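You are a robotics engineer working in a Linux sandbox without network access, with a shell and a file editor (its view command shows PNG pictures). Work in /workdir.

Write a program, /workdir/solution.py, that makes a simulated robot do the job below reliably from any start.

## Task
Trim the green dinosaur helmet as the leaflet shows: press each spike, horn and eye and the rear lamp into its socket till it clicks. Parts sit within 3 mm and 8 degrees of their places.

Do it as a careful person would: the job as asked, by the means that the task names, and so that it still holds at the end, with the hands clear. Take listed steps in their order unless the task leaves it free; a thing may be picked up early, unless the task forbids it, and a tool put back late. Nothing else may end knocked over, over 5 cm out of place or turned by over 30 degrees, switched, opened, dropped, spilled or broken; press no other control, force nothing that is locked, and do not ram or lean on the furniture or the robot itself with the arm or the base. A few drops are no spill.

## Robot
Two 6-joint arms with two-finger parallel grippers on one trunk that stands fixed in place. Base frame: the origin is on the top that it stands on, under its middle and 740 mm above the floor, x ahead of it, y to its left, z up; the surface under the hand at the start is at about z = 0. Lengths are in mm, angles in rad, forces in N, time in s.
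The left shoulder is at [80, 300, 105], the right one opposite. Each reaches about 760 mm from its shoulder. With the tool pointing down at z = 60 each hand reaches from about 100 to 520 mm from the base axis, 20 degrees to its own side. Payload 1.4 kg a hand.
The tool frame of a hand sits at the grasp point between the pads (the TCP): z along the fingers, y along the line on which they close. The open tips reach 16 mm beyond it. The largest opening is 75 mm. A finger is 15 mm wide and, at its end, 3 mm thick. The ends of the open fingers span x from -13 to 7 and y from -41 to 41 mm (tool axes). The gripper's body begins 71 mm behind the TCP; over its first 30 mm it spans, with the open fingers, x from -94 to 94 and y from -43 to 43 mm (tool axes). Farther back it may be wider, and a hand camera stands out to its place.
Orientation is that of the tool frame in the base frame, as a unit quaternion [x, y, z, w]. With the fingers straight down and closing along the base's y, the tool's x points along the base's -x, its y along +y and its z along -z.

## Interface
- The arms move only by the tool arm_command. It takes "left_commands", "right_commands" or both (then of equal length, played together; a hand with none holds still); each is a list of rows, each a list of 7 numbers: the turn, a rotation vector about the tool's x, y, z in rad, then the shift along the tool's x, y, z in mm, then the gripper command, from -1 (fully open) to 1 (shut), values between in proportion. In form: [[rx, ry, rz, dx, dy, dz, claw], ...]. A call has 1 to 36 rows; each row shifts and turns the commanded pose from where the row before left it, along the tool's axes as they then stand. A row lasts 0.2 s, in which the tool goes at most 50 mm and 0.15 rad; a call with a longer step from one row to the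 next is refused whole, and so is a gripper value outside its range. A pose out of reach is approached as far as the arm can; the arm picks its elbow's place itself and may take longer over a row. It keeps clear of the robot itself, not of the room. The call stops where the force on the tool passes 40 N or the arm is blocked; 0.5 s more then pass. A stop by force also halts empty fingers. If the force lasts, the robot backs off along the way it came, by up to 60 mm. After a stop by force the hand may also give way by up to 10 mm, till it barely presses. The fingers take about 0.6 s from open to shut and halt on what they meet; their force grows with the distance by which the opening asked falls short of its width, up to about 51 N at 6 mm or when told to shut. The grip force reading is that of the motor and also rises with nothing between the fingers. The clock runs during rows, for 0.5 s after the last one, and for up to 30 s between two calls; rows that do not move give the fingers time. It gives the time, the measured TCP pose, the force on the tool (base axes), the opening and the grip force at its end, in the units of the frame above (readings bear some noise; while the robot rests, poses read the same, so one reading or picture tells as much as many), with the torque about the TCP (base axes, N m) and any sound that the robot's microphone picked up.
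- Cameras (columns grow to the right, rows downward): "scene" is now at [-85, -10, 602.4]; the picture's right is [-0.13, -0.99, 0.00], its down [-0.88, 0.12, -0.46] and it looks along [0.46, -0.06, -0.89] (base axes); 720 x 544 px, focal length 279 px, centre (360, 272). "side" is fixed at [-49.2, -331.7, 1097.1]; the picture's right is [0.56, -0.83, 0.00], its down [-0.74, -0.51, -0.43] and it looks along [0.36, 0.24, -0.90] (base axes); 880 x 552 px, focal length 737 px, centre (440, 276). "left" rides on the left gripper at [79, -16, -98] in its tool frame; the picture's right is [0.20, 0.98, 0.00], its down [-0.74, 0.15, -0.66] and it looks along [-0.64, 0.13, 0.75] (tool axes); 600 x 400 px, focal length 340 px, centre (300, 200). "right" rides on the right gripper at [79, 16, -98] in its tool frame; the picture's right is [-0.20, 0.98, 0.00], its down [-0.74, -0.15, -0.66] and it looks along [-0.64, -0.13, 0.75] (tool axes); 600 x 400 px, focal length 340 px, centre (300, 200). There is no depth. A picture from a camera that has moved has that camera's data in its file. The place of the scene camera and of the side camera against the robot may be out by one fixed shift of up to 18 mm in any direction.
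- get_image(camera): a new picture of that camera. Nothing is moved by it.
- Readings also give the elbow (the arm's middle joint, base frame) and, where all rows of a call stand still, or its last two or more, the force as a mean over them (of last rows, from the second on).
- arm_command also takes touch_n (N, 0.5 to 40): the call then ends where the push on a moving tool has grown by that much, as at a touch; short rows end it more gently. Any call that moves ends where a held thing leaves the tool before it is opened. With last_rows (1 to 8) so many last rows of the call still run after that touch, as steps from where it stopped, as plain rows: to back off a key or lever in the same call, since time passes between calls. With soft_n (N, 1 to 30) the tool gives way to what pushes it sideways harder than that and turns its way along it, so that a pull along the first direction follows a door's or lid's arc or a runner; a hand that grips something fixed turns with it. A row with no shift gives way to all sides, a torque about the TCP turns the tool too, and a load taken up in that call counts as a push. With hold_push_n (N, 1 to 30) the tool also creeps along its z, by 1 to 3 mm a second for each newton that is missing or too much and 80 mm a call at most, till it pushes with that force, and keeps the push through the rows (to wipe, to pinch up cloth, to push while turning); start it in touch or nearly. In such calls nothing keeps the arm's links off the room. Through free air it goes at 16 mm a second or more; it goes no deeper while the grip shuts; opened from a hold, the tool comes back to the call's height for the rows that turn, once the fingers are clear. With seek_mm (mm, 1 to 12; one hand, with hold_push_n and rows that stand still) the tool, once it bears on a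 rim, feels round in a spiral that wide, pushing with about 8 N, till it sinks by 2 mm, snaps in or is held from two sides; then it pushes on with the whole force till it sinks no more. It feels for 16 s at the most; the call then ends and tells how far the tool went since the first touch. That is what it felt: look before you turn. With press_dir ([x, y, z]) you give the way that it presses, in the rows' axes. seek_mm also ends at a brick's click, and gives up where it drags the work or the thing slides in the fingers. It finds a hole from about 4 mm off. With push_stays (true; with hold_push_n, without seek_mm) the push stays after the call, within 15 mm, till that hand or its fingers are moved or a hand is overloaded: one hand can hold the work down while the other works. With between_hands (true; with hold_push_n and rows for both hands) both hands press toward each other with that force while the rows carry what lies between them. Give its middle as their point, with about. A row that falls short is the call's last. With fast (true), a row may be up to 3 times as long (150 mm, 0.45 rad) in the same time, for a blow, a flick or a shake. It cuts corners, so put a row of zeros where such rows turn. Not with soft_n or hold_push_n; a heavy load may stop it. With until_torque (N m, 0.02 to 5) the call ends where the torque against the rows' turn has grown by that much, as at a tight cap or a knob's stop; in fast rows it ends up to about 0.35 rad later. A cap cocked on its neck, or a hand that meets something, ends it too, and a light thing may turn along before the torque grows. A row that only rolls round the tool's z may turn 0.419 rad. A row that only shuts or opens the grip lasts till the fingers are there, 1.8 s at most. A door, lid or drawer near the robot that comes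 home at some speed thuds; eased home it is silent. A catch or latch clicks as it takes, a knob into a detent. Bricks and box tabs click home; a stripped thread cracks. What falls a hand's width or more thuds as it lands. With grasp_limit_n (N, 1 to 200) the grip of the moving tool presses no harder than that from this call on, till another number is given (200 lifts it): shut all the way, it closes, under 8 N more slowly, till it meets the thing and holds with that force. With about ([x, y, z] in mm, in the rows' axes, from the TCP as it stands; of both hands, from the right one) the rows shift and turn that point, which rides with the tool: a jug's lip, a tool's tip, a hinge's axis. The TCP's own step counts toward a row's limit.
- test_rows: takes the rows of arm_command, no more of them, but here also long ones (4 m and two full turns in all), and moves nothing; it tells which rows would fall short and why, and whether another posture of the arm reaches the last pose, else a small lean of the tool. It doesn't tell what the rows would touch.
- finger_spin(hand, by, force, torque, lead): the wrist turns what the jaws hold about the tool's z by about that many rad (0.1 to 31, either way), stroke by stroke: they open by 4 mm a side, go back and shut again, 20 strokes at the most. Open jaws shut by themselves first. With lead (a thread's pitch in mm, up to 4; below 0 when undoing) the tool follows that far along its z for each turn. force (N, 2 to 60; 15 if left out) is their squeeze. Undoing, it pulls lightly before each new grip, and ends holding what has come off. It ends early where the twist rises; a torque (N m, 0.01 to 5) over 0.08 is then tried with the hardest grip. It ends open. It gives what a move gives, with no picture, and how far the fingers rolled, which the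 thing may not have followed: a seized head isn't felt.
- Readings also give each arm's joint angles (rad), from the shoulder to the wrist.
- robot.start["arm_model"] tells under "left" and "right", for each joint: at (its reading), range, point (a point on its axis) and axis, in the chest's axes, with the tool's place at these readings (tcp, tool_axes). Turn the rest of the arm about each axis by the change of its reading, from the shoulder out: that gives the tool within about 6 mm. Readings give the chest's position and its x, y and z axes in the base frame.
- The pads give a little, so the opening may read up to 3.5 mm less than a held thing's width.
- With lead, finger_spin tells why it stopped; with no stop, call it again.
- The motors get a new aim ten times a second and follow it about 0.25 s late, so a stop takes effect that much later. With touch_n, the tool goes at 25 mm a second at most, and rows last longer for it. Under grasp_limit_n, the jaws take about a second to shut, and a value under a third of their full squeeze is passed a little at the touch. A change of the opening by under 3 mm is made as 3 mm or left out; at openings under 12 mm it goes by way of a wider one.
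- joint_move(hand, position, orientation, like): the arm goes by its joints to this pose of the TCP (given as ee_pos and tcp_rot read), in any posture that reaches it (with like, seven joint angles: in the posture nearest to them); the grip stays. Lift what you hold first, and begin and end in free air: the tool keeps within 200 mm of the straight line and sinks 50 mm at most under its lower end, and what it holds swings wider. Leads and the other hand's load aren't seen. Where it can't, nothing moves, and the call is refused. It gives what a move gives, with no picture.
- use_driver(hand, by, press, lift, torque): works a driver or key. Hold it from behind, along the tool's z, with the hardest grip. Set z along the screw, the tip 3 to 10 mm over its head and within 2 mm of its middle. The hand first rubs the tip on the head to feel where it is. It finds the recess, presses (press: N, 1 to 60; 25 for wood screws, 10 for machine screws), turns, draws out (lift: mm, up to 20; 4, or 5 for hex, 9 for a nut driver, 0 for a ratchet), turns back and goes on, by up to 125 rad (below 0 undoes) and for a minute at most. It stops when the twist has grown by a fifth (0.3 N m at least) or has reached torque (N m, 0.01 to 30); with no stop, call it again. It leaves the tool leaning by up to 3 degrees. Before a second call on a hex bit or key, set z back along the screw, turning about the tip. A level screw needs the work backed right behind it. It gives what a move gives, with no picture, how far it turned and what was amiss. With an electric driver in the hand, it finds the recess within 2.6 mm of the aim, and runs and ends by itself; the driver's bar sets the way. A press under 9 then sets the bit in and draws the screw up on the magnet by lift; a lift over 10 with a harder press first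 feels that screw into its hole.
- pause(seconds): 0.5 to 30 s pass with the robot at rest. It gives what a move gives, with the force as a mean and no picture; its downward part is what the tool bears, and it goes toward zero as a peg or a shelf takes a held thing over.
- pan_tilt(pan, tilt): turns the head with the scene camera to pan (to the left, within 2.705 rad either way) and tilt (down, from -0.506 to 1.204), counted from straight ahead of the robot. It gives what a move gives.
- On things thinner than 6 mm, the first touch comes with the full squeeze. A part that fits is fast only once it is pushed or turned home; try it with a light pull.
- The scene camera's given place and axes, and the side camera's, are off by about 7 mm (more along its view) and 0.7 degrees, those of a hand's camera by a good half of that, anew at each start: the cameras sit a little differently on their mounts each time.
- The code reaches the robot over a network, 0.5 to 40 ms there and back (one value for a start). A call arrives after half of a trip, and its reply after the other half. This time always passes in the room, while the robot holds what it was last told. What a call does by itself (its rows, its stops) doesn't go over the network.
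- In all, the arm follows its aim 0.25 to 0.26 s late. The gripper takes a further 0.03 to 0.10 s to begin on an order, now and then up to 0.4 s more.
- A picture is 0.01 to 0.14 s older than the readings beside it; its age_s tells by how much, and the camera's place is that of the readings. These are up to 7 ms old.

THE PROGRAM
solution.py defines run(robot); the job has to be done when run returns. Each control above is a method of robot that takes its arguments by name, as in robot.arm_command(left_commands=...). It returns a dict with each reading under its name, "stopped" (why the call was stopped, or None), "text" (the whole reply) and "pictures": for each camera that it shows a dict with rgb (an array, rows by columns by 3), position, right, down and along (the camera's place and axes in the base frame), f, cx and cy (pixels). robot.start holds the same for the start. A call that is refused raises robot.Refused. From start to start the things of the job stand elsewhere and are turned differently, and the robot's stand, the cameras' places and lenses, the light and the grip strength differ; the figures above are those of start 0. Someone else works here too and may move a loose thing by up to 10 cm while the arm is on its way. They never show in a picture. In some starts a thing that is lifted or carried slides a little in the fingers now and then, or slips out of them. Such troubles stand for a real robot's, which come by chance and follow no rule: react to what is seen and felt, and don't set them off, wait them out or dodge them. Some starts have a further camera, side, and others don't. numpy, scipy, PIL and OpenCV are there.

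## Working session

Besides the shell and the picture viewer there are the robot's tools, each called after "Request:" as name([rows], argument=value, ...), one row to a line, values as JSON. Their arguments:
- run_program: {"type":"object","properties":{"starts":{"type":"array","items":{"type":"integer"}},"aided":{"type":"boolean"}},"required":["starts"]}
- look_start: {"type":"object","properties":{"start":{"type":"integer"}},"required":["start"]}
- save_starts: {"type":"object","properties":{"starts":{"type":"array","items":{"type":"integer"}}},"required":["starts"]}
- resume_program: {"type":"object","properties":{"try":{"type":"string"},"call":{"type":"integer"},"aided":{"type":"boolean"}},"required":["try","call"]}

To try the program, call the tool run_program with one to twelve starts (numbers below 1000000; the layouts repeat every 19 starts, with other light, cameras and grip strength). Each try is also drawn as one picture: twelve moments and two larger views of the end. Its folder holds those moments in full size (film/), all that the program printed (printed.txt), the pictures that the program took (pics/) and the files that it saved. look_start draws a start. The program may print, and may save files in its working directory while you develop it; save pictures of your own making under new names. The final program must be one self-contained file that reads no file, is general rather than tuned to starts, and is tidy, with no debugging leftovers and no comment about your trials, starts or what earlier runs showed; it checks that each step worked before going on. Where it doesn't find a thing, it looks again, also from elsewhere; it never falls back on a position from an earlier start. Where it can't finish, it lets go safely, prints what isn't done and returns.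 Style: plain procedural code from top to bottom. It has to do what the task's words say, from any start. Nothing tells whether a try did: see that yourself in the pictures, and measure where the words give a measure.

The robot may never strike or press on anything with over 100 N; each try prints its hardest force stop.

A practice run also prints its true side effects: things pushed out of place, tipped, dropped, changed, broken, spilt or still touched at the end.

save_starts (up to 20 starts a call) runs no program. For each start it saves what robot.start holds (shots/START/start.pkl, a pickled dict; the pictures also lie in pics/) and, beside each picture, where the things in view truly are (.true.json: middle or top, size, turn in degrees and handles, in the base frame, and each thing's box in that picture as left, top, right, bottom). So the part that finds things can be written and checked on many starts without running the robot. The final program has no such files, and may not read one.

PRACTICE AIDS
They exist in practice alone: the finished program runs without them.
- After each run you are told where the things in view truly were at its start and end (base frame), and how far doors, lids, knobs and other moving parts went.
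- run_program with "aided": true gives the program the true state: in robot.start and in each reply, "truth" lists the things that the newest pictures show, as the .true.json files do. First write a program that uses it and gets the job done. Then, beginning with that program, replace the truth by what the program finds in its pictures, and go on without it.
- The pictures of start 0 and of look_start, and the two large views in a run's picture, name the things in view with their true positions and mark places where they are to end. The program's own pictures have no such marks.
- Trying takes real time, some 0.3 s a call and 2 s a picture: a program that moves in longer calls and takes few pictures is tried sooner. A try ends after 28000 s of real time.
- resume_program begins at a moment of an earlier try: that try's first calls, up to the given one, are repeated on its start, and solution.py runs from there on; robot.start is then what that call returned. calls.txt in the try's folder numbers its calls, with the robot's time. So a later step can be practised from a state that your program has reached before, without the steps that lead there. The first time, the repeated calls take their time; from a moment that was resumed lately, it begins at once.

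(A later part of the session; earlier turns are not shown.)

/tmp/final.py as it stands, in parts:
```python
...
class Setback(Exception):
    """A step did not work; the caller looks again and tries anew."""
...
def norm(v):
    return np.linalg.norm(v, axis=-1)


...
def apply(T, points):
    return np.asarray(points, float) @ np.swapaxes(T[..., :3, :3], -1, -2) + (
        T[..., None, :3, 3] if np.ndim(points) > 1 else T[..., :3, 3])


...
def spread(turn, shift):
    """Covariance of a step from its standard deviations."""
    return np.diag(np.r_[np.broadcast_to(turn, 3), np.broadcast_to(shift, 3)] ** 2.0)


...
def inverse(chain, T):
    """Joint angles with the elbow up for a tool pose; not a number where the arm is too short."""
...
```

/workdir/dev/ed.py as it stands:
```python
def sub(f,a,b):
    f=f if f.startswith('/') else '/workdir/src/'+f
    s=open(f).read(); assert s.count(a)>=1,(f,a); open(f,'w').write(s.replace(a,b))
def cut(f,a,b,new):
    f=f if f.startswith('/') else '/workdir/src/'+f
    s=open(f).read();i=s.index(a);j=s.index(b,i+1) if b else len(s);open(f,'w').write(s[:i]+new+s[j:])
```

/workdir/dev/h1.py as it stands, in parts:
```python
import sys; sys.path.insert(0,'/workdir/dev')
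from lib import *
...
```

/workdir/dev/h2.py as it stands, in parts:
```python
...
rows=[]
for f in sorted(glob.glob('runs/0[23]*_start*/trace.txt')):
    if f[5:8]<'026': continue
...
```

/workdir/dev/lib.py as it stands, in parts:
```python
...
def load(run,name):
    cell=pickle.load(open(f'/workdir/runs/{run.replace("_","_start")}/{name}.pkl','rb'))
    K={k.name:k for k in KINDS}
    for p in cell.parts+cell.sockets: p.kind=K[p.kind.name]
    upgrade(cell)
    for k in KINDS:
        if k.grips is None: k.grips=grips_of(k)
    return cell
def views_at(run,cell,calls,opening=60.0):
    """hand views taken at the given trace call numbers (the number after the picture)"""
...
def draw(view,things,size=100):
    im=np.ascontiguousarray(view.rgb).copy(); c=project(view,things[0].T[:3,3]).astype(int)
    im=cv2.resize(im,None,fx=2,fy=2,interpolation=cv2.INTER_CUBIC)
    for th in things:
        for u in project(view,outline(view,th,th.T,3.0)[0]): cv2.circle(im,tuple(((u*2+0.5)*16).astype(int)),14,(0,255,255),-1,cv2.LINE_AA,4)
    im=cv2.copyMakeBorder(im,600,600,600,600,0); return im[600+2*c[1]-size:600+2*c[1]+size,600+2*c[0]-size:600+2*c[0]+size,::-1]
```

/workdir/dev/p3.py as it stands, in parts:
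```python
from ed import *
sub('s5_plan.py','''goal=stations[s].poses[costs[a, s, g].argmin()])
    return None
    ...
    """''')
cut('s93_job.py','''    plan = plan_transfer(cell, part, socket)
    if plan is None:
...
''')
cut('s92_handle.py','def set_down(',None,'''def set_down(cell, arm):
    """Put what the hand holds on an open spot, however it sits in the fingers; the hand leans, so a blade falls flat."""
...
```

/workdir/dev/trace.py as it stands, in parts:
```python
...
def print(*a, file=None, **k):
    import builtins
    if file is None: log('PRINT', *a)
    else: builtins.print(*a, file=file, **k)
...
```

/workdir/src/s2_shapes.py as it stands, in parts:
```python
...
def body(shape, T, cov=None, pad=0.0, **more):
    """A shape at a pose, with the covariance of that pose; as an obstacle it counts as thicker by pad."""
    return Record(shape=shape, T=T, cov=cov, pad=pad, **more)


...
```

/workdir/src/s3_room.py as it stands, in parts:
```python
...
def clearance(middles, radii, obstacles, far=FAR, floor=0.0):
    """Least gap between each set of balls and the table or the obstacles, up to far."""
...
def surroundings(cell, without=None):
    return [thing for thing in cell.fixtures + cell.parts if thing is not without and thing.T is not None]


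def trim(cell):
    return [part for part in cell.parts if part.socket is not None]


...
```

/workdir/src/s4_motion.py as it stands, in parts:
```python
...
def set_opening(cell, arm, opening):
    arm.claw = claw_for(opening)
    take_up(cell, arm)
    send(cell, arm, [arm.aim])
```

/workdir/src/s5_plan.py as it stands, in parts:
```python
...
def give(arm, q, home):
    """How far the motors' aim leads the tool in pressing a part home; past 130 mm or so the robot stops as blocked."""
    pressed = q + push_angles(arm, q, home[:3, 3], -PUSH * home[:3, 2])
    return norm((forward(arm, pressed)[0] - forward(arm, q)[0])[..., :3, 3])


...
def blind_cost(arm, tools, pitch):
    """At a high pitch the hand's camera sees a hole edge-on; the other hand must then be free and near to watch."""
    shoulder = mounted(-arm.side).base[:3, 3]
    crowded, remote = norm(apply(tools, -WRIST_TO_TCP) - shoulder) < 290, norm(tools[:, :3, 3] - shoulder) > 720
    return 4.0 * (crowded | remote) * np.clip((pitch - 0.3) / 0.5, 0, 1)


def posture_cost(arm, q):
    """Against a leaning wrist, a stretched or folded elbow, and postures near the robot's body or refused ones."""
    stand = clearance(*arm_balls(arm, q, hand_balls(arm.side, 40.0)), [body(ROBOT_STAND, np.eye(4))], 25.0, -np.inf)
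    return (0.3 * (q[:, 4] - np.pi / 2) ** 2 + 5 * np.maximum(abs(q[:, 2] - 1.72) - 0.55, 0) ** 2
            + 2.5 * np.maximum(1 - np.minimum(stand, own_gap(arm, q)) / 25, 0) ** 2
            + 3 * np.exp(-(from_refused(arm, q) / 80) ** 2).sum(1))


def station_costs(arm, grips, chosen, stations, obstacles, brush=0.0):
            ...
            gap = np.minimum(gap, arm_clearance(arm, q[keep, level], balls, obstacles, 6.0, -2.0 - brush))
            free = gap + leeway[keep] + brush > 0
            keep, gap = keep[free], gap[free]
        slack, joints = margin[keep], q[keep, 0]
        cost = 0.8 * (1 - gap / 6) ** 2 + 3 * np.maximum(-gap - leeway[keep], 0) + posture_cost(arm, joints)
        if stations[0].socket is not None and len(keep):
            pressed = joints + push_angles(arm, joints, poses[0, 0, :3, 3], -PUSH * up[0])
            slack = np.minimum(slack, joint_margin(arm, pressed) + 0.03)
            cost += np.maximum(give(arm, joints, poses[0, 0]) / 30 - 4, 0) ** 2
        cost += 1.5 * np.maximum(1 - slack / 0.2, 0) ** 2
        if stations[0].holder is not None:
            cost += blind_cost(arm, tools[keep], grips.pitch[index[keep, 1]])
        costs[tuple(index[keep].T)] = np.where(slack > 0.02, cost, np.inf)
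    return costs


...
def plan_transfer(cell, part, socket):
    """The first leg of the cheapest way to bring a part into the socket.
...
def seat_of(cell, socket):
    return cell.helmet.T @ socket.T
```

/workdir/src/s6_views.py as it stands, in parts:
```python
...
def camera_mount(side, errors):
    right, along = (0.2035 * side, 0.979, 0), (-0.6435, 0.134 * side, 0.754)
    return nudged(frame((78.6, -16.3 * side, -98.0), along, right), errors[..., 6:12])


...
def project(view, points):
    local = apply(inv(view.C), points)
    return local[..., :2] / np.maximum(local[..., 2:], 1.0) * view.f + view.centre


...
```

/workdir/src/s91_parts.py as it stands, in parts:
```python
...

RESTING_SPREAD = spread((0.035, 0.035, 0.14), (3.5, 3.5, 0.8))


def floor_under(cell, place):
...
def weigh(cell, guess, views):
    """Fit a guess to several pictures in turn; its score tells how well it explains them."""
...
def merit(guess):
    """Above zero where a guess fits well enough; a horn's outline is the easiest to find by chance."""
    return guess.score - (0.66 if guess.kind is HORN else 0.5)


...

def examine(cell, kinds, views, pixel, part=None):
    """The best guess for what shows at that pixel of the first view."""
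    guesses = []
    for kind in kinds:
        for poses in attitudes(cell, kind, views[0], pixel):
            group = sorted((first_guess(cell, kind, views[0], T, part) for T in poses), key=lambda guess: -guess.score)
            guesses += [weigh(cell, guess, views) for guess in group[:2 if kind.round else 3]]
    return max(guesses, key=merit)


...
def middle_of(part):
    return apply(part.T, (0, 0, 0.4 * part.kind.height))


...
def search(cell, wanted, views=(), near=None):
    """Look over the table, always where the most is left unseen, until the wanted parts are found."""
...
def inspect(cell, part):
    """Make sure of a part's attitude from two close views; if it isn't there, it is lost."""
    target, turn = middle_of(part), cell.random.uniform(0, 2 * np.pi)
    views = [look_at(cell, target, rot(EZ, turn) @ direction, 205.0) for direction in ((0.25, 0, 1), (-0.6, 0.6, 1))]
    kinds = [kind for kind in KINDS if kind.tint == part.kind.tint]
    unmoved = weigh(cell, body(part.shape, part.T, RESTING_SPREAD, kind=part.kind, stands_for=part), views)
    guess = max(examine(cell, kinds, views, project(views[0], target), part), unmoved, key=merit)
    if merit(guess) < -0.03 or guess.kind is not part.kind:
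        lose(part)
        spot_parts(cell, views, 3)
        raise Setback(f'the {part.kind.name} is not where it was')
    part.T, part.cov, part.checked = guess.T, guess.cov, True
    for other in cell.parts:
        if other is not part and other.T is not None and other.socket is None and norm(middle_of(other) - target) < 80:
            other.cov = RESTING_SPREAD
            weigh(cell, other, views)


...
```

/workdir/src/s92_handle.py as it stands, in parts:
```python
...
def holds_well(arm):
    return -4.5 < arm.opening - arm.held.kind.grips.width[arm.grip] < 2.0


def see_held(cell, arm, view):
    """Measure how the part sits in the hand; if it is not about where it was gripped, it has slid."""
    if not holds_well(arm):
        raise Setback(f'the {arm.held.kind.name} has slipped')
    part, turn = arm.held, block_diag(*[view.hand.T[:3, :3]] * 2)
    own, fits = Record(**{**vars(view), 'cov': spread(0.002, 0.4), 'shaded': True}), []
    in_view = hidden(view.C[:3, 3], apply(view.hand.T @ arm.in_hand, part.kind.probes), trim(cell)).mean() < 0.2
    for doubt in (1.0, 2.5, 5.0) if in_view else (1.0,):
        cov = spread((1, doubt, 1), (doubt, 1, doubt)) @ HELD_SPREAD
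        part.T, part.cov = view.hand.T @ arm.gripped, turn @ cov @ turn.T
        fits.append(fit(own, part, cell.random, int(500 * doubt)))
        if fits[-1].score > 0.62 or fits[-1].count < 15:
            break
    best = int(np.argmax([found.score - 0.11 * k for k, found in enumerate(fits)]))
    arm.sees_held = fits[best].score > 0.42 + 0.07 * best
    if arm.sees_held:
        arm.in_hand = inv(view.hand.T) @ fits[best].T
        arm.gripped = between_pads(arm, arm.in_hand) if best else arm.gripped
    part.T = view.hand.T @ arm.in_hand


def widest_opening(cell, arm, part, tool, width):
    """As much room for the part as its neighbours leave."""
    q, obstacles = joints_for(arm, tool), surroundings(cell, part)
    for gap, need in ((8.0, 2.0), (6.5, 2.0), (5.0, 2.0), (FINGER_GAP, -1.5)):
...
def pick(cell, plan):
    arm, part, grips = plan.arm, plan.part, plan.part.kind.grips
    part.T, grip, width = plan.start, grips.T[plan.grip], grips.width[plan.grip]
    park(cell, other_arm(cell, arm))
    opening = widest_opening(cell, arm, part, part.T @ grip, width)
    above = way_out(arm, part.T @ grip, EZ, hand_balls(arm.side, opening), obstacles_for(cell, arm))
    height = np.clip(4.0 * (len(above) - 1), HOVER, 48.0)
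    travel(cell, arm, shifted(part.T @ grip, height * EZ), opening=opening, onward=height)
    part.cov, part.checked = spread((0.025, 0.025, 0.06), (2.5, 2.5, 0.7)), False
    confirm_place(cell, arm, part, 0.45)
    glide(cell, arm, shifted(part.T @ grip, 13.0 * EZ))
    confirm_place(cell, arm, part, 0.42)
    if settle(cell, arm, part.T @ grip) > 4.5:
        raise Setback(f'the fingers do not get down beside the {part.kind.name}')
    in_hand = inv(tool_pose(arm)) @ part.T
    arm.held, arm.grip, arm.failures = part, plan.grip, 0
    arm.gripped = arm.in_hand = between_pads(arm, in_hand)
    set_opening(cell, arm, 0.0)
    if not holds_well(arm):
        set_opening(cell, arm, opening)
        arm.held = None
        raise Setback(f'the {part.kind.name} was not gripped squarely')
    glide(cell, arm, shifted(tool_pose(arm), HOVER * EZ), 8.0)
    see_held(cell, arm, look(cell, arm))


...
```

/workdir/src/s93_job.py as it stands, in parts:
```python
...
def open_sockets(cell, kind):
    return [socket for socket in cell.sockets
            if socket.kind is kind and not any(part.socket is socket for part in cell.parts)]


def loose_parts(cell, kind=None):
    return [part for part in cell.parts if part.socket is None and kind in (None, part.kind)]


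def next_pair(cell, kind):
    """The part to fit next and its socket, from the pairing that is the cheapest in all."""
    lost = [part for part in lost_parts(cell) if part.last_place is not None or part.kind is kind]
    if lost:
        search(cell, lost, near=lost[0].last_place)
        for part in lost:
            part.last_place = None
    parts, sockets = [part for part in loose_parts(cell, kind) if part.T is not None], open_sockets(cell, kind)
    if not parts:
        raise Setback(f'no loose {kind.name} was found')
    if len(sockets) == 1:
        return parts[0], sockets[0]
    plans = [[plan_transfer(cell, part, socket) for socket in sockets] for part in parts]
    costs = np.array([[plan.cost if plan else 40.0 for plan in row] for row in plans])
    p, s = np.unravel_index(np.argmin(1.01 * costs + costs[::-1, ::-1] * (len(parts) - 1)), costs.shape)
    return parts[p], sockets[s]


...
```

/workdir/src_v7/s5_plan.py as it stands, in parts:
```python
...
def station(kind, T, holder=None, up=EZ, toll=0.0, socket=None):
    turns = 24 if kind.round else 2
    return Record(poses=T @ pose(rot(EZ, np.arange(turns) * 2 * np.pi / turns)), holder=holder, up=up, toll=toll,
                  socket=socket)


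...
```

View /workdir/v/a.jpg

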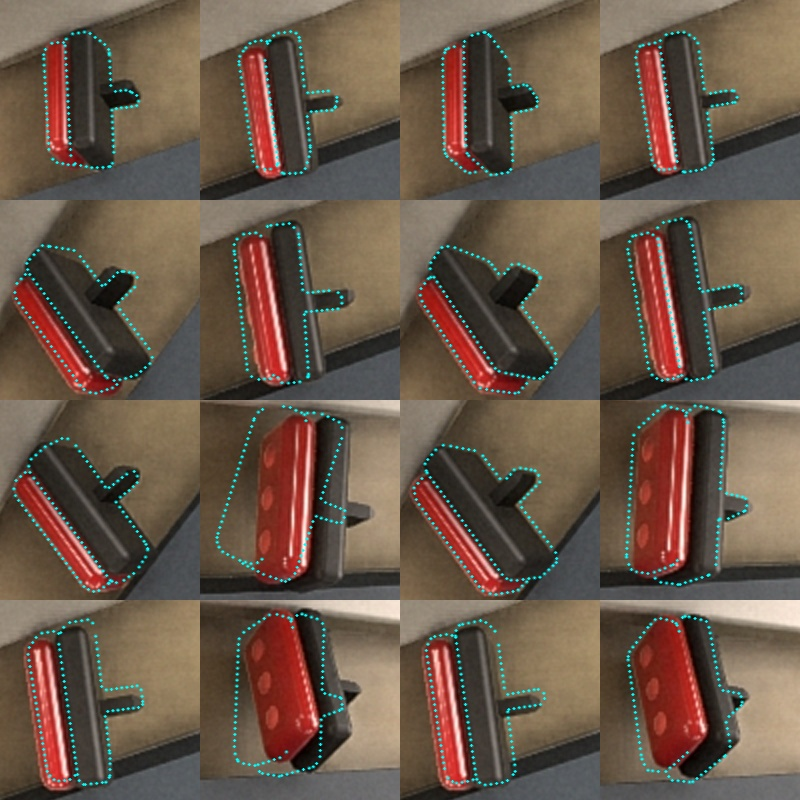

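```bash
cd /workdir; cat > /tmp/e.py <<'E'
import sys,re; sys.path.insert(0,'dev')
from ed import *
sub('s91_parts.py','''RESTING_SPREAD = spread((0.035, 0.035, 0.14), (3.5, 3.5, 0.8))
''','''RESTING_SPREAD = spread((0.035, 0.035, 0.14), (3.5, 3.5, 0.8))
LEANING_SPREAD = spread((0.2, 0.2, 0.14), (3.5, 3.5, 3.0))
''')
sub('s91_parts.py','''def examine(cell, kinds, views, pixel, part=None):
''','''def refit(cell, thing, cov, views, part):
    """A guess for the part that starts from the pose of a thing and may stray from it by that spread."""
    return weigh(cell, body(thing.shape, thing.T, cov, kind=thing.kind, stands_for=part), views)


def allow_leaning(cell, guess, views, part):
    """A guess that fits poorly and touches another thing may do better if it leans on that."""
    points = apply(guess.T, guess.kind.probes)
    if guess.kind.round or not -0.25 < merit(guess) < 0.15 or clearance(points, -5.0, surroundings(cell, part),
                                                                        floor=-FAR) > 10:
        return guess
    leaning = guess
    for _ in range(3):
        leaning = max((refit(cell, leaning, LEANING_SPREAD, views, part) for _ in range(3)), key=merit)
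    leaning.score -= 0.06
    return max(guess, leaning, key=merit)


def examine(cell, kinds, views, pixel, part=None):
''')
sub('s91_parts.py','''    points = apply(guess.T, guess.kind.probes)
    if guess.kind.round or not -0.25 < merit(guess) < 0.15 or clearance(points, -5.0, surroundings(cell, part),
                                                                        floor=-FAR) > 10:
''','''    gap = clearance(apply(guess.T, guess.kind.probes), 0.0, surroundings(cell, part), floor=-FAR)
    if guess.kind.round or gap > 6 or not -0.25 < merit(guess) < 0.15:
''')
sub('s91_parts.py','''    return max(guesses, key=merit)
''','''    return allow_leaning(cell, max(guesses, key=merit), views, part)
''')
sub('s91_parts.py','''    unmoved = weigh(cell, body(part.shape, part.T, RESTING_SPREAD, kind=part.kind, stands_for=part), views)
    guess = max(examine(cell, kinds, views, project(views[0], target), part), unmoved, key=merit)
''','''    guess = max(examine(cell, kinds, views, project(views[0], target), part),
                refit(cell, part, RESTING_SPREAD, views, part), key=merit)
    if norm(middle_of(guess) - target) > 8:
        guess = max(guess, examine(cell, kinds, views, project(views[0], middle_of(guess)), part), key=merit)
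''')
sub('s92_handle.py','''        set_opening(cell, arm, 0.0)
    raise Setback(f'the {arm.held.kind.name} did not click')''','''        set_opening(cell, arm, 0.0)
        if not holds_well(arm):
            raise Setback(f'the {arm.held.kind.name} has left its socket')
    raise Setback(f'the {arm.held.kind.name} did not click')''')
E
python /tmp/e.py; cat > dev/h3.py <<'E'
import sys; sys.path.insert(0,'/workdir/dev')
from lib import *
import re as _re
ims=[]
def redo(run,snap,c,place,kind):
    cell=load(run,snap); cell.random=np.random.default_rng(0)
    part=min([p for p in cell.parts if p.kind is kind and p.T is not None],key=lambda p:norm(p.T[:3,3]-place))
    views=views_at(run,cell,[-c,c]); target=np.array(place,float); kinds=[k for k in KINDS if k.tint==kind.tint]
    t0=time.time()
    g=examine(cell,kinds,views,project(views[0],target),part); s0=g.score
    if norm(middle_of(g)-target)>8: g=max(g,examine(cell,kinds,views,project(views[0],middle_of(g)),part),key=merit)
    print(run,c,round(s0,2),round(g.score,2),g.T[:3,3],g.T[2,:3],'%.1fs'%(time.time()-t0))
    ims.append(np.vstack([draw(v,[g]) for v in views]))
for c in (1463,1477,1498,1515): redo('030_65','c1463',c,(282,20,12),LAMP)
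redo('030_54','c991',991,(256.5,17.1,12),EYE)
for run in ('026_46','030_79','030_87','030_45','028_68'):
    for l in open('runs/'+run.replace('_','_start')+'/trace.txt'):
        m=_re.search(r'#(\d+) inspect lamp \[(.*?)\]',l)
        if m and glob.glob('runs/'+run.replace('_','_start')+f'/c{m[1]}.pkl'):
            redo(run,'c'+m[1],int(m[1]),np.array(m[2].split(),float)+(0,0,2),LAMP); break
cv2.imwrite('v/a.jpg',np.vstack([np.hstack(ims[:5]),np.hstack(ims[5:10])]))
E
OMP_NUM_THREADS=1 python dev/h3.py
```

```text
030_65 1463 0.62 0.62 [281.11  20.89  16.99] [-0.9   0.4  -0.14] 1.9s
030_65 1477 0.55 0.55 [281.54  20.34  17.07] [-0.89  0.44 -0.14] 1.9s
030_65 1498 0.6 0.6 [279.85  19.62  18.57] [-0.9   0.42 -0.13] 1.9s
030_65 1515 0.62 0.62 [280.57  20.36  17.36] [-0.9   0.4  -0.14] 2.0s
030_54 991 0.55 0.85 [250.26 -10.53  19.69] [ 0.07  0.06 -1.  ] 3.9s
026_46 1036 0.63 0.63 [273.65  25.23  18.3 ] [-0.9   0.42 -0.1 ] 4.2s
030_79 1132 0.79 0.79 [379.81 -34.21  11.23] [-0.   -0.01  1.  ] 1.4s
030_87 1108 0.52 0.52 [262.25 -33.03  10.53] [-1.   -0.01  0.02] 1.5s
030_45 1012 0.78 0.78 [316.24 221.14  11.17] [0. 0. 1.] 1.4s
028_68 1143 0.65 0.65 [260.23 -38.24  10.8 ] [-1.   -0.   -0.05] 2.0s
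```

View /workdir/v/a.jpg

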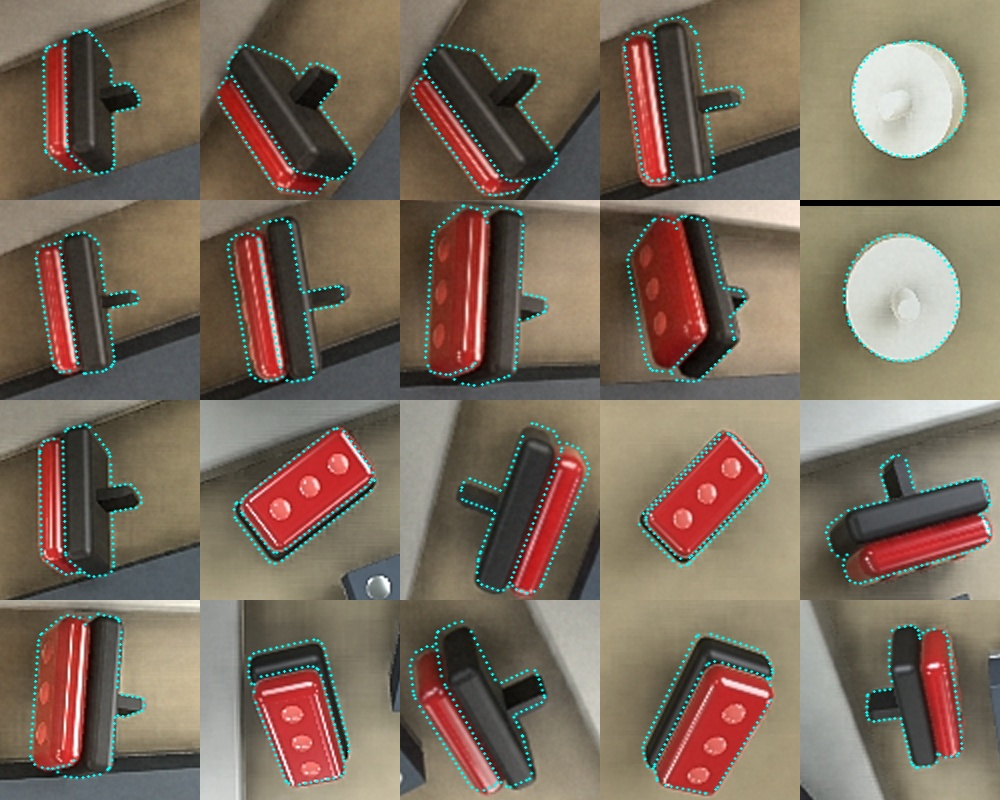

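```bash
cd /workdir; grep -h "" runs/02[68]_*/trace.txt runs/030_*/trace.txt | python3 -c "
import sys,re
n=0
for l in sys.stdin:
    m=re.search(r'held (\d\.\d+)/(\d+) w(\S+)',l)
    if m:
        n+=1
        if float(m[1])<0.42 and int(m[2])>40: print(l[:45].strip(),end=' | ')
print(n)"
cat > dev/h4.py <<'E'
import sys; sys.path.insert(0,'/workdir/dev')
from lib import *
import re as _re
def desc(p):
    if p is None: return 'None'
    g, st = p.part.kind.grips, p.station
    return f"{p.arm.name[0]} p{np.degrees(g.pitch[p.grip]):.0f} {'X' if st is None else 'S' if st.socket else 'H' if st.holder else 'T'} {p.cost:.1f}"
for run in sys.argv[1:]:
  for name,kind in (('horn',HORN),('eye',EYE)):
    d='runs/'+run.replace('_','_start')
    l=[l for l in open(d+'/trace.txt') if 'PICK '+name in l][0]
    cell=load(run,'c'+_re.search(r'#(\d+)',l)[1]); cell.random=np.random.default_rng(0); cell.setbacks=0
    parts=[p for p in cell.parts if p.kind is kind and p.T is not None]; socks=[s for s in cell.sockets if s.kind is kind]
    if len(parts)<2: continue
    out=[]
    for p,o in (parts,parts[::-1]):
        for s,t in (socks,socks[::-1]):
            a=plan_transfer(cell,p,s); T=o.T; o.T,o.socket=seat_of(cell,t),t
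            b=plan_transfer(cell,p,s); o.T,o.socket=T,None
            out.append(f'[{"L" if s.T[1,3]>0 else "R"}: {desc(a)} / {desc(b)}]')
    print(run,name,cell.helmet.T[:2,3].round(),*out,flush=True)
E
export OMP_NUM_THREADS=1; (python dev/h4.py 030_44 030_79 030_45 030_40 > /tmp/h0 2>&1 & python dev/h4.py 030_65 030_87 030_38 030_54 > /tmp/h1 2>&1; wait); cat /tmp/h0 /tmp/h1
```

```text
532 #318  held 0.34/43 w26.5 change [ 0.1 - | 581 #340  held 0.39/42 w26.5 change [-0.0 - | 1910 #1212  held 0.32/67 w21.0 change [ 0.1 | 1912 #1215  held 0.32/66 w21.0 change [ 0.2 | 2115 #1235  held 0.24/65 w21.0 change [-0.7 | 2128 #1250  held 0.25/68 w21.0 change [-0.5 | 1538 #983  held 0.32/71 w20.8 change [-0.5 - | 2488 #1497  held 0.25/67 w20.8 change [-0.5 | 1902 #1288  held 0.32/63 w20.8 change [ 0.3 | 1090 #720  held 0.38/85 w24.8 change [-1.5 - | 1965 #1125  held 0.17/52 w20.9 change [-0.3 | 1967 #1128  held 0.31/53 w20.9 change [ 0.1 | 1317 #816  held 0.32/54 w25.1 change [ 0.6 | 1475 #918  held 0.33/44 w20.8 change [0.0 0. | 1478 #921  held 0.28/48 w20.8 change [0.0 0. | 1693 #1037  held 0.32/79 w20.9 change [-0.1 | 1703 #1049  held 0.14/60 w20.9 change [-0.5 | 2262 #1407  held 0.26/51 w20.7 change [-0.3 | 2264 #1410  held 0.39/42 w20.7 change [-0.5 | 1626 #1065  held 0.18/57 w20.8 change [-0.6 | 1355 #948  held 0.21/66 w20.7 change [-1.2 - | 1357 #951  held 0.23/61 w20.7 change [ 0.1 | 2029 #1205  held 0.27/55 w20.8 change [-0.0 | 2031 #1208  held 0.29/47 w20.8 change [-0.2 | 1563 #1010  held 0.29/125 w25.7 change [ 0.1 | 1570 #1014  held 0.30/120 w25.7 change [-0.1 | 1572 #1017  held 0.23/119 w25.7 change [0.0 | 1579 #1025  held 0.20/148 w25.7 change [ 0.6 | 1591 #1039  held 0.20/87 w25.7 change [ 0.2 | 2114 #1345  held 0.14/52 w20.7 change [-0.1 | 3423
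030_44 horn [ 275. -171.] [L: l p30 S 1.6 / l p30 S 1.6] [R: r p-5 S 1.7 / r p-10 S 1.9] [L: None / None] [R: None / None]
030_44 eye [ 275. -171.] [L: l p140 T 7.1 / l p140 T 7.1] [R: l p140 T 12.2 / l p140 T 12.2] [L: r p30 S 1.8 / r p30 S 1.8] [R: r p-45 T 11.6 / r p-45 T 11.6]
030_79 horn [ 305. -170.] [L: r p45 S 1.5 / r p45 S 1.5] [R: r p40 S 1.6 / r p40 S 1.6] [L: r p40 S 1.8 / r p40 S 1.8] [R: r p0 S 1.4 / r p0 S 1.4]
030_79 eye [ 305. -170.] [L: r p30 S 1.7 / r p30 S 1.7] [R: r p-10 H 9.1 / r p-10 H 9.1] [L: l p-5 S 1.6 / l p-5 S 1.6] [R: r p-40 S 6.0 / r p-40 S 6.0]
030_45 horn [ 370. -220.] [L: l p0 S 1.3 / l p0 S 1.3] [R: r p40 S 1.5 / r p40 S 1.5] [L: r p90 T 6.2 / r p90 T 6.3] [R: r p90 T 6.4 / r p90 T 6.4]
030_45 eye [ 370. -220.] [L: l p30 S 1.4 / l p30 S 1.4] [R: r p35 S 3.5 / r p35 S 3.5] [L: r p30 S 1.5 / r p30 S 1.5] [R: r p-30 S 2.1 / r p-30 S 2.1]
030_40 horn [ 371. -164.] [L: r p45 S 1.7 / r p45 S 1.7] [R: r p30 S 1.7 / r p30 S 1.7] [L: l p40 S 1.6 / l p40 S 1.6] [R: r p25 S 2.3 / r p25 S 2.3]
030_40 eye [ 371. -164.] [L: r p30 S 1.5 / r p30 S 1.5] [R: r p-30 S 2.8 / r p-30 S 2.8] [L: l p0 S 1.4 / l p0 S 1.4] [R: r p-30 S 2.2 / r p-30 S 2.2]
030_65 horn [ 271. -121.] [L: r p270 T 10.7 / r p270 T 10.7] [R: r p270 T 11.7 / r p270 T 11.7] [L: None / None] [R: None / None]
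030_65 eye [ 271. -121.] [L: l p0 S 2.0 / l p0 S 2.0] [R: r p-30 S 3.2 / r p-30 S 3.2] [L: r p30 S 1.7 / r p30 S 1.7] [R: r p-30 S 3.2 / r p-30 S 3.2]
030_87 horn [ 325. -171.] [L: l p40 S 1.6 / l p40 S 1.6] [R: r p-5 S 1.8 / r p-10 S 2.1] [L: r p-40 S 18.7 / r p-40 S 18.7] [R: r p-40 S 19.2 / r p-40 S 19.2]
030_87 eye [ 325. -171.] [L: l p0 S 1.4 / l p0 S 1.4] [R: r p-35 S 4.8 / r p-35 S 4.8] [L: r p30 S 1.6 / r p30 S 1.6] [R: r p-35 S 3.8 / r p-35 S 3.8]
030_38 horn [ 367. -114.] [L: l p0 S 1.3 / l p0 S 1.3] [R: r p50 S 4.7 / r p50 S 4.7] [L: r p100 T 6.2 / r p100 T 6.2] [R: r p100 T 6.6 / r p100 T 6.6]
030_38 eye [ 367. -114.] [L: l p0 S 1.4 / l p0 S 1.4] [R: l p35 S 4.8 / l p35 S 4.8] [L: l p30 S 1.4 / l p30 S 1.4] [R: r p-30 S 2.0 / r p-30 S 2.0]
030_54 horn [ 369. -174.] [L: r p70 S 2.1 / r p70 S 2.1] [R: r p70 S 2.4 / r p70 S 2.4] [L: r p45 S 1.6 / r p45 S 1.6] [R: r p0 S 1.4 / r p0 S 1.4]
030_54 eye [ 369. -174.] [L: l p230 T 6.3 / l p230 T 6.3] [R: l p230 T 8.5 / l p230 T 8.5] [L: r p230 T 6.4 / r p230 T 6.4] [R: r p230 T 10.5 / r p230 T 10.5]
```

```bash
cd /workdir; cat > /tmp/e.py <<'E'
import sys,re; sys.path.insert(0,'dev')
from ed import *
sub('s5_plan.py','''def posture_cost(arm, q):
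''','''def crowding_cost(arm, tools, obstacles):
    """Fitted parts right in front of the hand's camera hide the socket, and are touched when the wrist gives."""
    lens = apply(tools @ camera_mount(arm.side, arm.errors), [8.0 * EZ])
    fitted = [thing for thing in obstacles if getattr(thing, 'socket', None) is not None]
    return 4.0 * (1 - clearance(lens, 12.0, fitted, 20.0, -FAR) / 20)


def posture_cost(arm, q):
''')
sub('s5_plan.py','''            cost += np.maximum(give(arm, joints, poses[0, 0]) / 30 - 4, 0) ** 2
''','''            cost += np.maximum(give(arm, joints, poses[0, 0]) / 30 - 4, 0) ** 2
            cost += crowding_cost(arm, tools[keep], obstacles)
''')
cut('s93_job.py','def next_pair(','    lost = [','''def cost_of(cell, part, socket, filled=()):
    """What it costs to fit a part once those sockets have been filled."""
    fitted = [body(other.kind.shape, seat_of(cell, other), socket=other) for other in filled if other is not socket]
    plan = plan_transfer(Record(**{**vars(cell), 'parts': cell.parts + fitted}), part, socket)
    return 40.0 if plan is None else plan.cost


def next_pair(cell, kind):
    """The part to fit next and its socket, from the pairing and order that are the cheapest in all."""
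''')
cut('s93_job.py','    plans = [[plan_transfer','    return parts[p]','''    now, later = (np.array([[cost_of(cell, part, socket, filled) for socket in sockets] for part in parts])
                  for filled in ((), sockets))
    p, s = np.unravel_index(np.argmin(1.01 * now + later[::-1, ::-1] * (len(parts) - 1)), now.shape)
''')
sub('s92_handle.py','''    part.T = view.hand.T @ arm.in_hand


def widest''','''    part.T = view.hand.T @ arm.in_hand
    if fits[best].count > 100 and fits[best].score < 0.33:
        raise Setback(f'the {part.kind.name} is not held as planned')


def widest''')
E
python /tmp/e.py; cat > dev/h4.py <<'E'
import sys; sys.path.insert(0,'/workdir/dev')
from lib import *
import re as _re
def desc(p):
    if p is None: return 'None'
    g, st = p.part.kind.grips, p.station
    return f"{p.arm.name[0]}{np.degrees(g.pitch[p.grip]):.0f}{'X' if st is None else 'S' if st.socket else 'H' if st.holder else 'T'} {p.cost:.1f}"
_pt=plan_transfer; got=[]
def plan_transfer(*a):
    p=_pt(*a); got.append(desc(p)); return p
for run in sys.argv[1:]:
  for kind in KINDS[:5]:
    d='runs/'+run.replace('_','_start')
    l=[l for l in open(d+'/trace.txt') if 'PICK '+kind.name in l][0]
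    cell=load(run,'c'+_re.search(r'#(\d+)',l)[1]); cell.random=np.random.default_rng(0); cell.setbacks=0
    for p in cell.parts: p.last_place=None
    if any(p.T is None and p.kind is kind for p in cell.parts): continue
    got.clear(); t0=time.time(); part,s=next_pair(cell,kind)
    print(run[4:],kind.name[:4],[k for k,x in enumerate(loose_parts(cell,kind)) if x is part],[k for k,x in enumerate(open_sockets(cell,kind)) if x is s],'|'.join(a if a==b else a+'>'+b for a,b in zip(got[:4],got[4:])),'%.0fs'%(time.time()-t0),flush=True)
E
export OMP_NUM_THREADS=1; (python dev/h4.py 030_44 030_79 030_45 030_40 > /tmp/h0 2>&1 & python dev/h4.py 030_65 030_87 030_38 030_54 > /tmp/h1 2>&1; wait); cat /tmp/h0 /tmp/h1
```

```text
Still running in the background as job /tmp/bash_jobs.1000/d1ed01dc1c7c (pid 10832).
```

```bash
sleep 120; cat /tmp/h0 /tmp/h1
```

```text
44 tall [1] [0]  1s
44 medi [0] [1]  45s
44 smal [1] [1]  45s
44 horn [0] [0]  4s
44 eye [1] [0]  44s
79 tall [1] [1]  1s
79 medi [0] [0]  44s
79 smal [1] [0]  47s
79 horn [1] [1]  6s
79 eye [0] [0]  26s
45 tall [0] [1]  2s
45 medi [1] [0]  44s
45 smal [1] [0]  48s
45 horn [0] [0]  38s
45 eye [0] [0]  11s
40 tall [1] [1]  2s
40 medi [1] [0]  37s
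40 smal [1] [1]  43s
40 horn [1] [0]  6s
40 eye [0] [0]  6s
65 tall [0] [1]  1s
65 medi [1] [1]  44s
65 smal [0] [0]  44s
65 horn [0] [0]  26s
65 eye [1] [0]  16s
87 tall [1] [1]  1s
87 medi [1] [0]  42s
87 smal [0] [0]  47s
87 horn [0] [1]  26s
87 eye [0] [0]  16s
38 tall [1] [0]  1s
38 medi [0] [0]  40s
38 smal [0] [0]  41s
38 horn [0] [0]  76s
38 eye [0] [0]  9s
54 tall [1] [1]  1s
54 medi [0] [0]  41s
54 smal [1] [0]  39s
54 horn [0] [0]  5s
54 eye [1] [0]  60s
```

```bash
cd /workdir; sed -i 's/^_pt=plan_transfer; got=\[\]/import lib; _pt=plan_transfer; got=[]/; s/^for run in sys.argv\[1:\]:/lib.plan_transfer=plan_transfer\nfor run in sys.argv[1:]:/; s/KINDS\[:5\]/(TALL,EYE)/' dev/h4.py; export OMP_NUM_THREADS=1; (python dev/h4.py 030_44 030_79 030_45 030_40 > /tmp/h0 2>&1 & python dev/h4.py 030_65 030_87 030_38 030_54 > /tmp/h1 2>&1; wait); cat /tmp/h0 /tmp/h1
```

```text
44 tall [1] [0] r20S 0.1|r20S 0.1|r20S 0.1|r20S 0.1 1s
44 eye [1] [0] l140T 7.1|l140T 12.2|r30S 1.8|r-45T 11.6 51s
79 tall [1] [1] r20S 0.1|r20S 0.1|r20S 0.1|r20S 0.1 1s
79 eye [0] [0] r30S 1.7|r-10H 9.1|l-5S 1.6|r-40S 6.0 23s
45 tall [0] [1] r20S 0.1|r20S 0.0|r20S 0.1|r20S 0.0 1s
45 eye [0] [0] l30S 1.4|r35S 3.5|r30S 1.5|r-30S 2.1 8s
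40 tall [1] [1] r20S 0.1|r20S 0.0|r20S 0.1|r20S 0.0 1s
40 eye [0] [0] r30S 1.5|r-30S 2.8|l0S 1.4|r-30S 2.2 6s
65 tall [0] [1] r20S 0.1|r20S 0.1|r10S 0.1|r20S 0.1 2s
65 eye [1] [0] l0S 2.0|r-30S 3.2|r30S 1.7|r-30S 3.2 17s
87 tall [1] [1] r20S 0.1|r20S 0.1|r20S 0.1|r20S 0.0 1s
87 eye [0] [0] l0S 1.4|r-35S 4.8|r30S 1.6|r-35S 3.8 15s
38 tall [1] [0] r35S 0.3|r35S 0.2|r20S 0.1|r25S 0.1 1s
38 eye [0] [0] l0S 1.4|l35S 4.8|l30S 1.4|r-30S 2.0 12s
54 tall [1] [1] r20S 0.1|r20S 0.0|r20S 0.1|r20S 0.0 2s
54 eye [1] [0] l230T 6.3|l230T 8.5|r230T 6.5|r230T 10.5 59s
```

```bash
cd /workdir; cat > dev/h5.py <<'E'
import sys; sys.path.insert(0,'/workdir/dev')
from lib import *
for snap in sys.argv[1:]:
    cell=load('030_44',snap); cell.random=np.random.default_rng(0)
    part=loose_parts(cell,EYE)[0]; s=open_sockets(cell,EYE)[0]
    p=plan_transfer(cell,part,s); g=EYE.grips
    G=inv(p.arm.in_hand) if p.arm.held is not None else g.T[p.grip]
    out=[snap,p.arm.name,np.degrees(g.pitch[p.grip]).round(),'S' if p.station.socket else 'T',round(float(p.cost),1),cell.setbacks,len(p.arm.refused)]
    if p.station.socket:
        tool=p.goal@G; C=tool@camera_mount(p.arm.side,p.arm.errors); q=inverse(p.arm,tool)
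        out+=['cam',C[:3,3].round(),'crowd',crowding_cost(p.arm,tool[None],surroundings(cell,part)).round(1),'q',q.round(2),'give',give(p.arm,q,p.goal).round(),'post',posture_cost(p.arm,q[None]).round(1),'blind',blind_cost(p.arm,tool[None],g.pitch[[p.grip]]), 'tool',tool[:3,2].round(2)]
    print(*out,flush=True)
print([t.T[:3,3].round() for t in trim(cell) if t.kind is EYE])
E
export OMP_NUM_THREADS=1; (python dev/h5.py c844 c854 c858 c953 > /tmp/h0 2>&1 & python dev/h5.py c966 c1059 c1069 > /tmp/h1 2>&1; wait); cat /tmp/h0 /tmp/h1; sed -n 556,600p runs/030_start44/trace.txt | cut -c1-150 | grep -v "anchor\|held"
```

```text
c844 left 65.0 S 7.2 0 0 cam [187. -97. 162.] crowd [0.] q [ 1.48  0.63  1.16  0.83  1.8  -0.78] give 144.0 post [0.4] blind [4.] tool [ 0.28 -0.46 -0.84]
c854 left 65.0 S 7.7 0 0 cam [191. -96. 155.] crowd [0.] q [ 1.46  0.58  1.27  0.74  1.75 -0.78] give 148.0 post [0.3] blind [4.] tool [ 0.25 -0.49 -0.83]
c858 left 65.0 S 9.9 1 1 cam [191. -96. 155.] crowd [0.] q [ 1.46  0.6   1.22  0.77  1.75 -0.78] give 148.0 post [0.3] blind [4.] tool [ 0.25 -0.49 -0.83]
c953 left 70.0 S 8.1 3 3 cam [195. -93. 154.] crowd [0.] q [ 1.45  0.55  1.29  0.7   1.73 -0.81] give 153.0 post [0.1] blind [4.] tool [ 0.23 -0.53 -0.82]
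[array([ 191., -129.,   92.])]
c966 left 80.0 T 12.7 3 3
c1059 left 70.0 S 8.3 4 3 cam [195. -93. 154.] crowd [0.] q [ 1.45  0.55  1.29  0.7   1.73 -0.81] give 153.0 post [0.1] blind [4.] tool [ 0.23 -0.53 -0.82]
c1069 left 75.0 S 10.7 4 3 cam [181. -81. 121.] crowd [0.6] q [ 1.5   0.39  1.7   0.21  1.86 -0.75] give 167.0 post [0.] blind [4.] tool [ 0.35 -0.69 -0.64]
[array([ 191., -129.,   92.])]
 1374 #851   settle 1 0.8
 1376 #854 DELIVER eye left w27 p65 c0.7 ->S 7.5 [ 190.8 -212.6   92.2]
 1397 #858 SETBACK the left arm fell short
 1397 #858 PRINT Trying again: the left arm fell short
 1397 #858 DELIVER eye left w27 p65 c0.7 ->S 10.7 [ 190.8 -212.6   92.2]
 1397 #858 SETBACK joint_move was refused: it found no way there; nothing moved
 1414 #861   watch inf
 1420 #869   settle 4 2.6
 1423 #871   push F 3.4 side 1.2 depth -2.0 side 0.7 turn 0.4 w24.2 
 1423 #872   TAP from [-0.2 -0.0  4.0] read [ 4.3 -4.0 -3.1] seen [ 4.9 -4.5 -1.4] -
 1429 #879   settle 4 4.9
 1431 #881   push F 3.9 side 1.3 depth -1.7 side 0.1 turn 0.4 w24.2 
 1431 #882   TAP from [-1.3  1.2  3.3] read [ 1.3 -1.2 -2.8] seen [ 1.3 -1.5 -1.2] -
 1435 #887   settle 2 0.6
 1437 #889   push F 5.1 side 0.4 depth -1.6 side 0.3 turn 0.4 w24.2 
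 1437 #890   TAP from [-2.3  1.8  3.1] read [ 2.8 -2.9 -4.9] seen [ 3.3 -5.9 -1.4] -
 1442 #895 SETBACK the left arm fell short
 1442 #895   DRAWOUT
 1442 #895 SETBACK joint_move was refused: it found no way there; nothing moved
 1443 #896 SETBACK the left arm fell short
 1443 #896 PRINT Trying again: the left arm fell short
 1443 #896 DELIVER eye left w27 p65 c0.7 ->T 13.5 [136.3 122.1  13.6]
 1443 #896 SETBACK joint_move was refused: it found no way there; nothing moved
```

```bash
cd /workdir; cat > /tmp/e.py <<'E'
import sys,re; sys.path.insert(0,'dev')
from ed import *
cut('s93_job.py','def cost_of(','    lost = [','''def next_pair(cell, kind):
    """The part to fit next and its socket, from the pairing that is the cheapest in all.

    The harder fit comes first, while less is in its way, unless its part is hemmed in.
    """
''')
cut('s93_job.py','    now, later = ','    return parts[p]','''    plans = [[plan_transfer(cell, part, socket) for socket in sockets] for part in parts]
    costs = np.array([[40.0 if plan is None else plan.cost for plan in row] for row in plans])
    totals = costs + costs[::-1, ::-1] * (len(parts) - 1) - 0.01 * costs * (costs < 15)
    p, s = np.unravel_index(totals.argmin(), totals.shape)
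''')
E
python /tmp/e.py; sed -n 12,36p src/s93_job.py; cat src/s[0-9]*.py > /tmp/final.py; python dev/undef.py /tmp/final.py | grep -v "shadows\|{None}"; cat dev/build.sh; dev/build.sh dev/trace.py; python -c "import ast;ast.parse(open('solution.py').read())"; cp -r src src_v8; cp /tmp/final.py good_v8.py
```

```text
def next_pair(cell, kind):
    """The part to fit next and its socket, from the pairing that is the cheapest in all.

    The harder fit comes first, while less is in its way, unless its part is hemmed in.
    """
    lost = [part for part in lost_parts(cell) if part.last_place is not None or part.kind is kind]
    if lost:
        search(cell, lost, near=lost[0].last_place)
        for part in lost:
            part.last_place = None
    parts, sockets = [part for part in loose_parts(cell, kind) if part.T is not None], open_sockets(cell, kind)
    if not parts:
        raise Setback(f'no loose {kind.name} was found')
    if len(sockets) == 1:
        return parts[0], sockets[0]
    plans = [[plan_transfer(cell, part, socket) for socket in sockets] for part in parts]
    costs = np.array([[40.0 if plan is None else plan.cost for plan in row] for row in plans])
    totals = costs + costs[::-1, ::-1] * (len(parts) - 1) - 0.01 * costs * (costs < 15)
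    p, s = np.unravel_index(totals.argmin(), totals.shape)
    return parts[p], sockets[s]


def move_part(cell, part, socket):
undefined set()
unused {'run'}
long []
#!/bin/bash
# usage: build.sh [extra files]
cd /workdir; cat src/s[0-9]*.py "$@" > solution.py; python -m py_compile solution.py && wc -l solution.py
2486 solution.py
```

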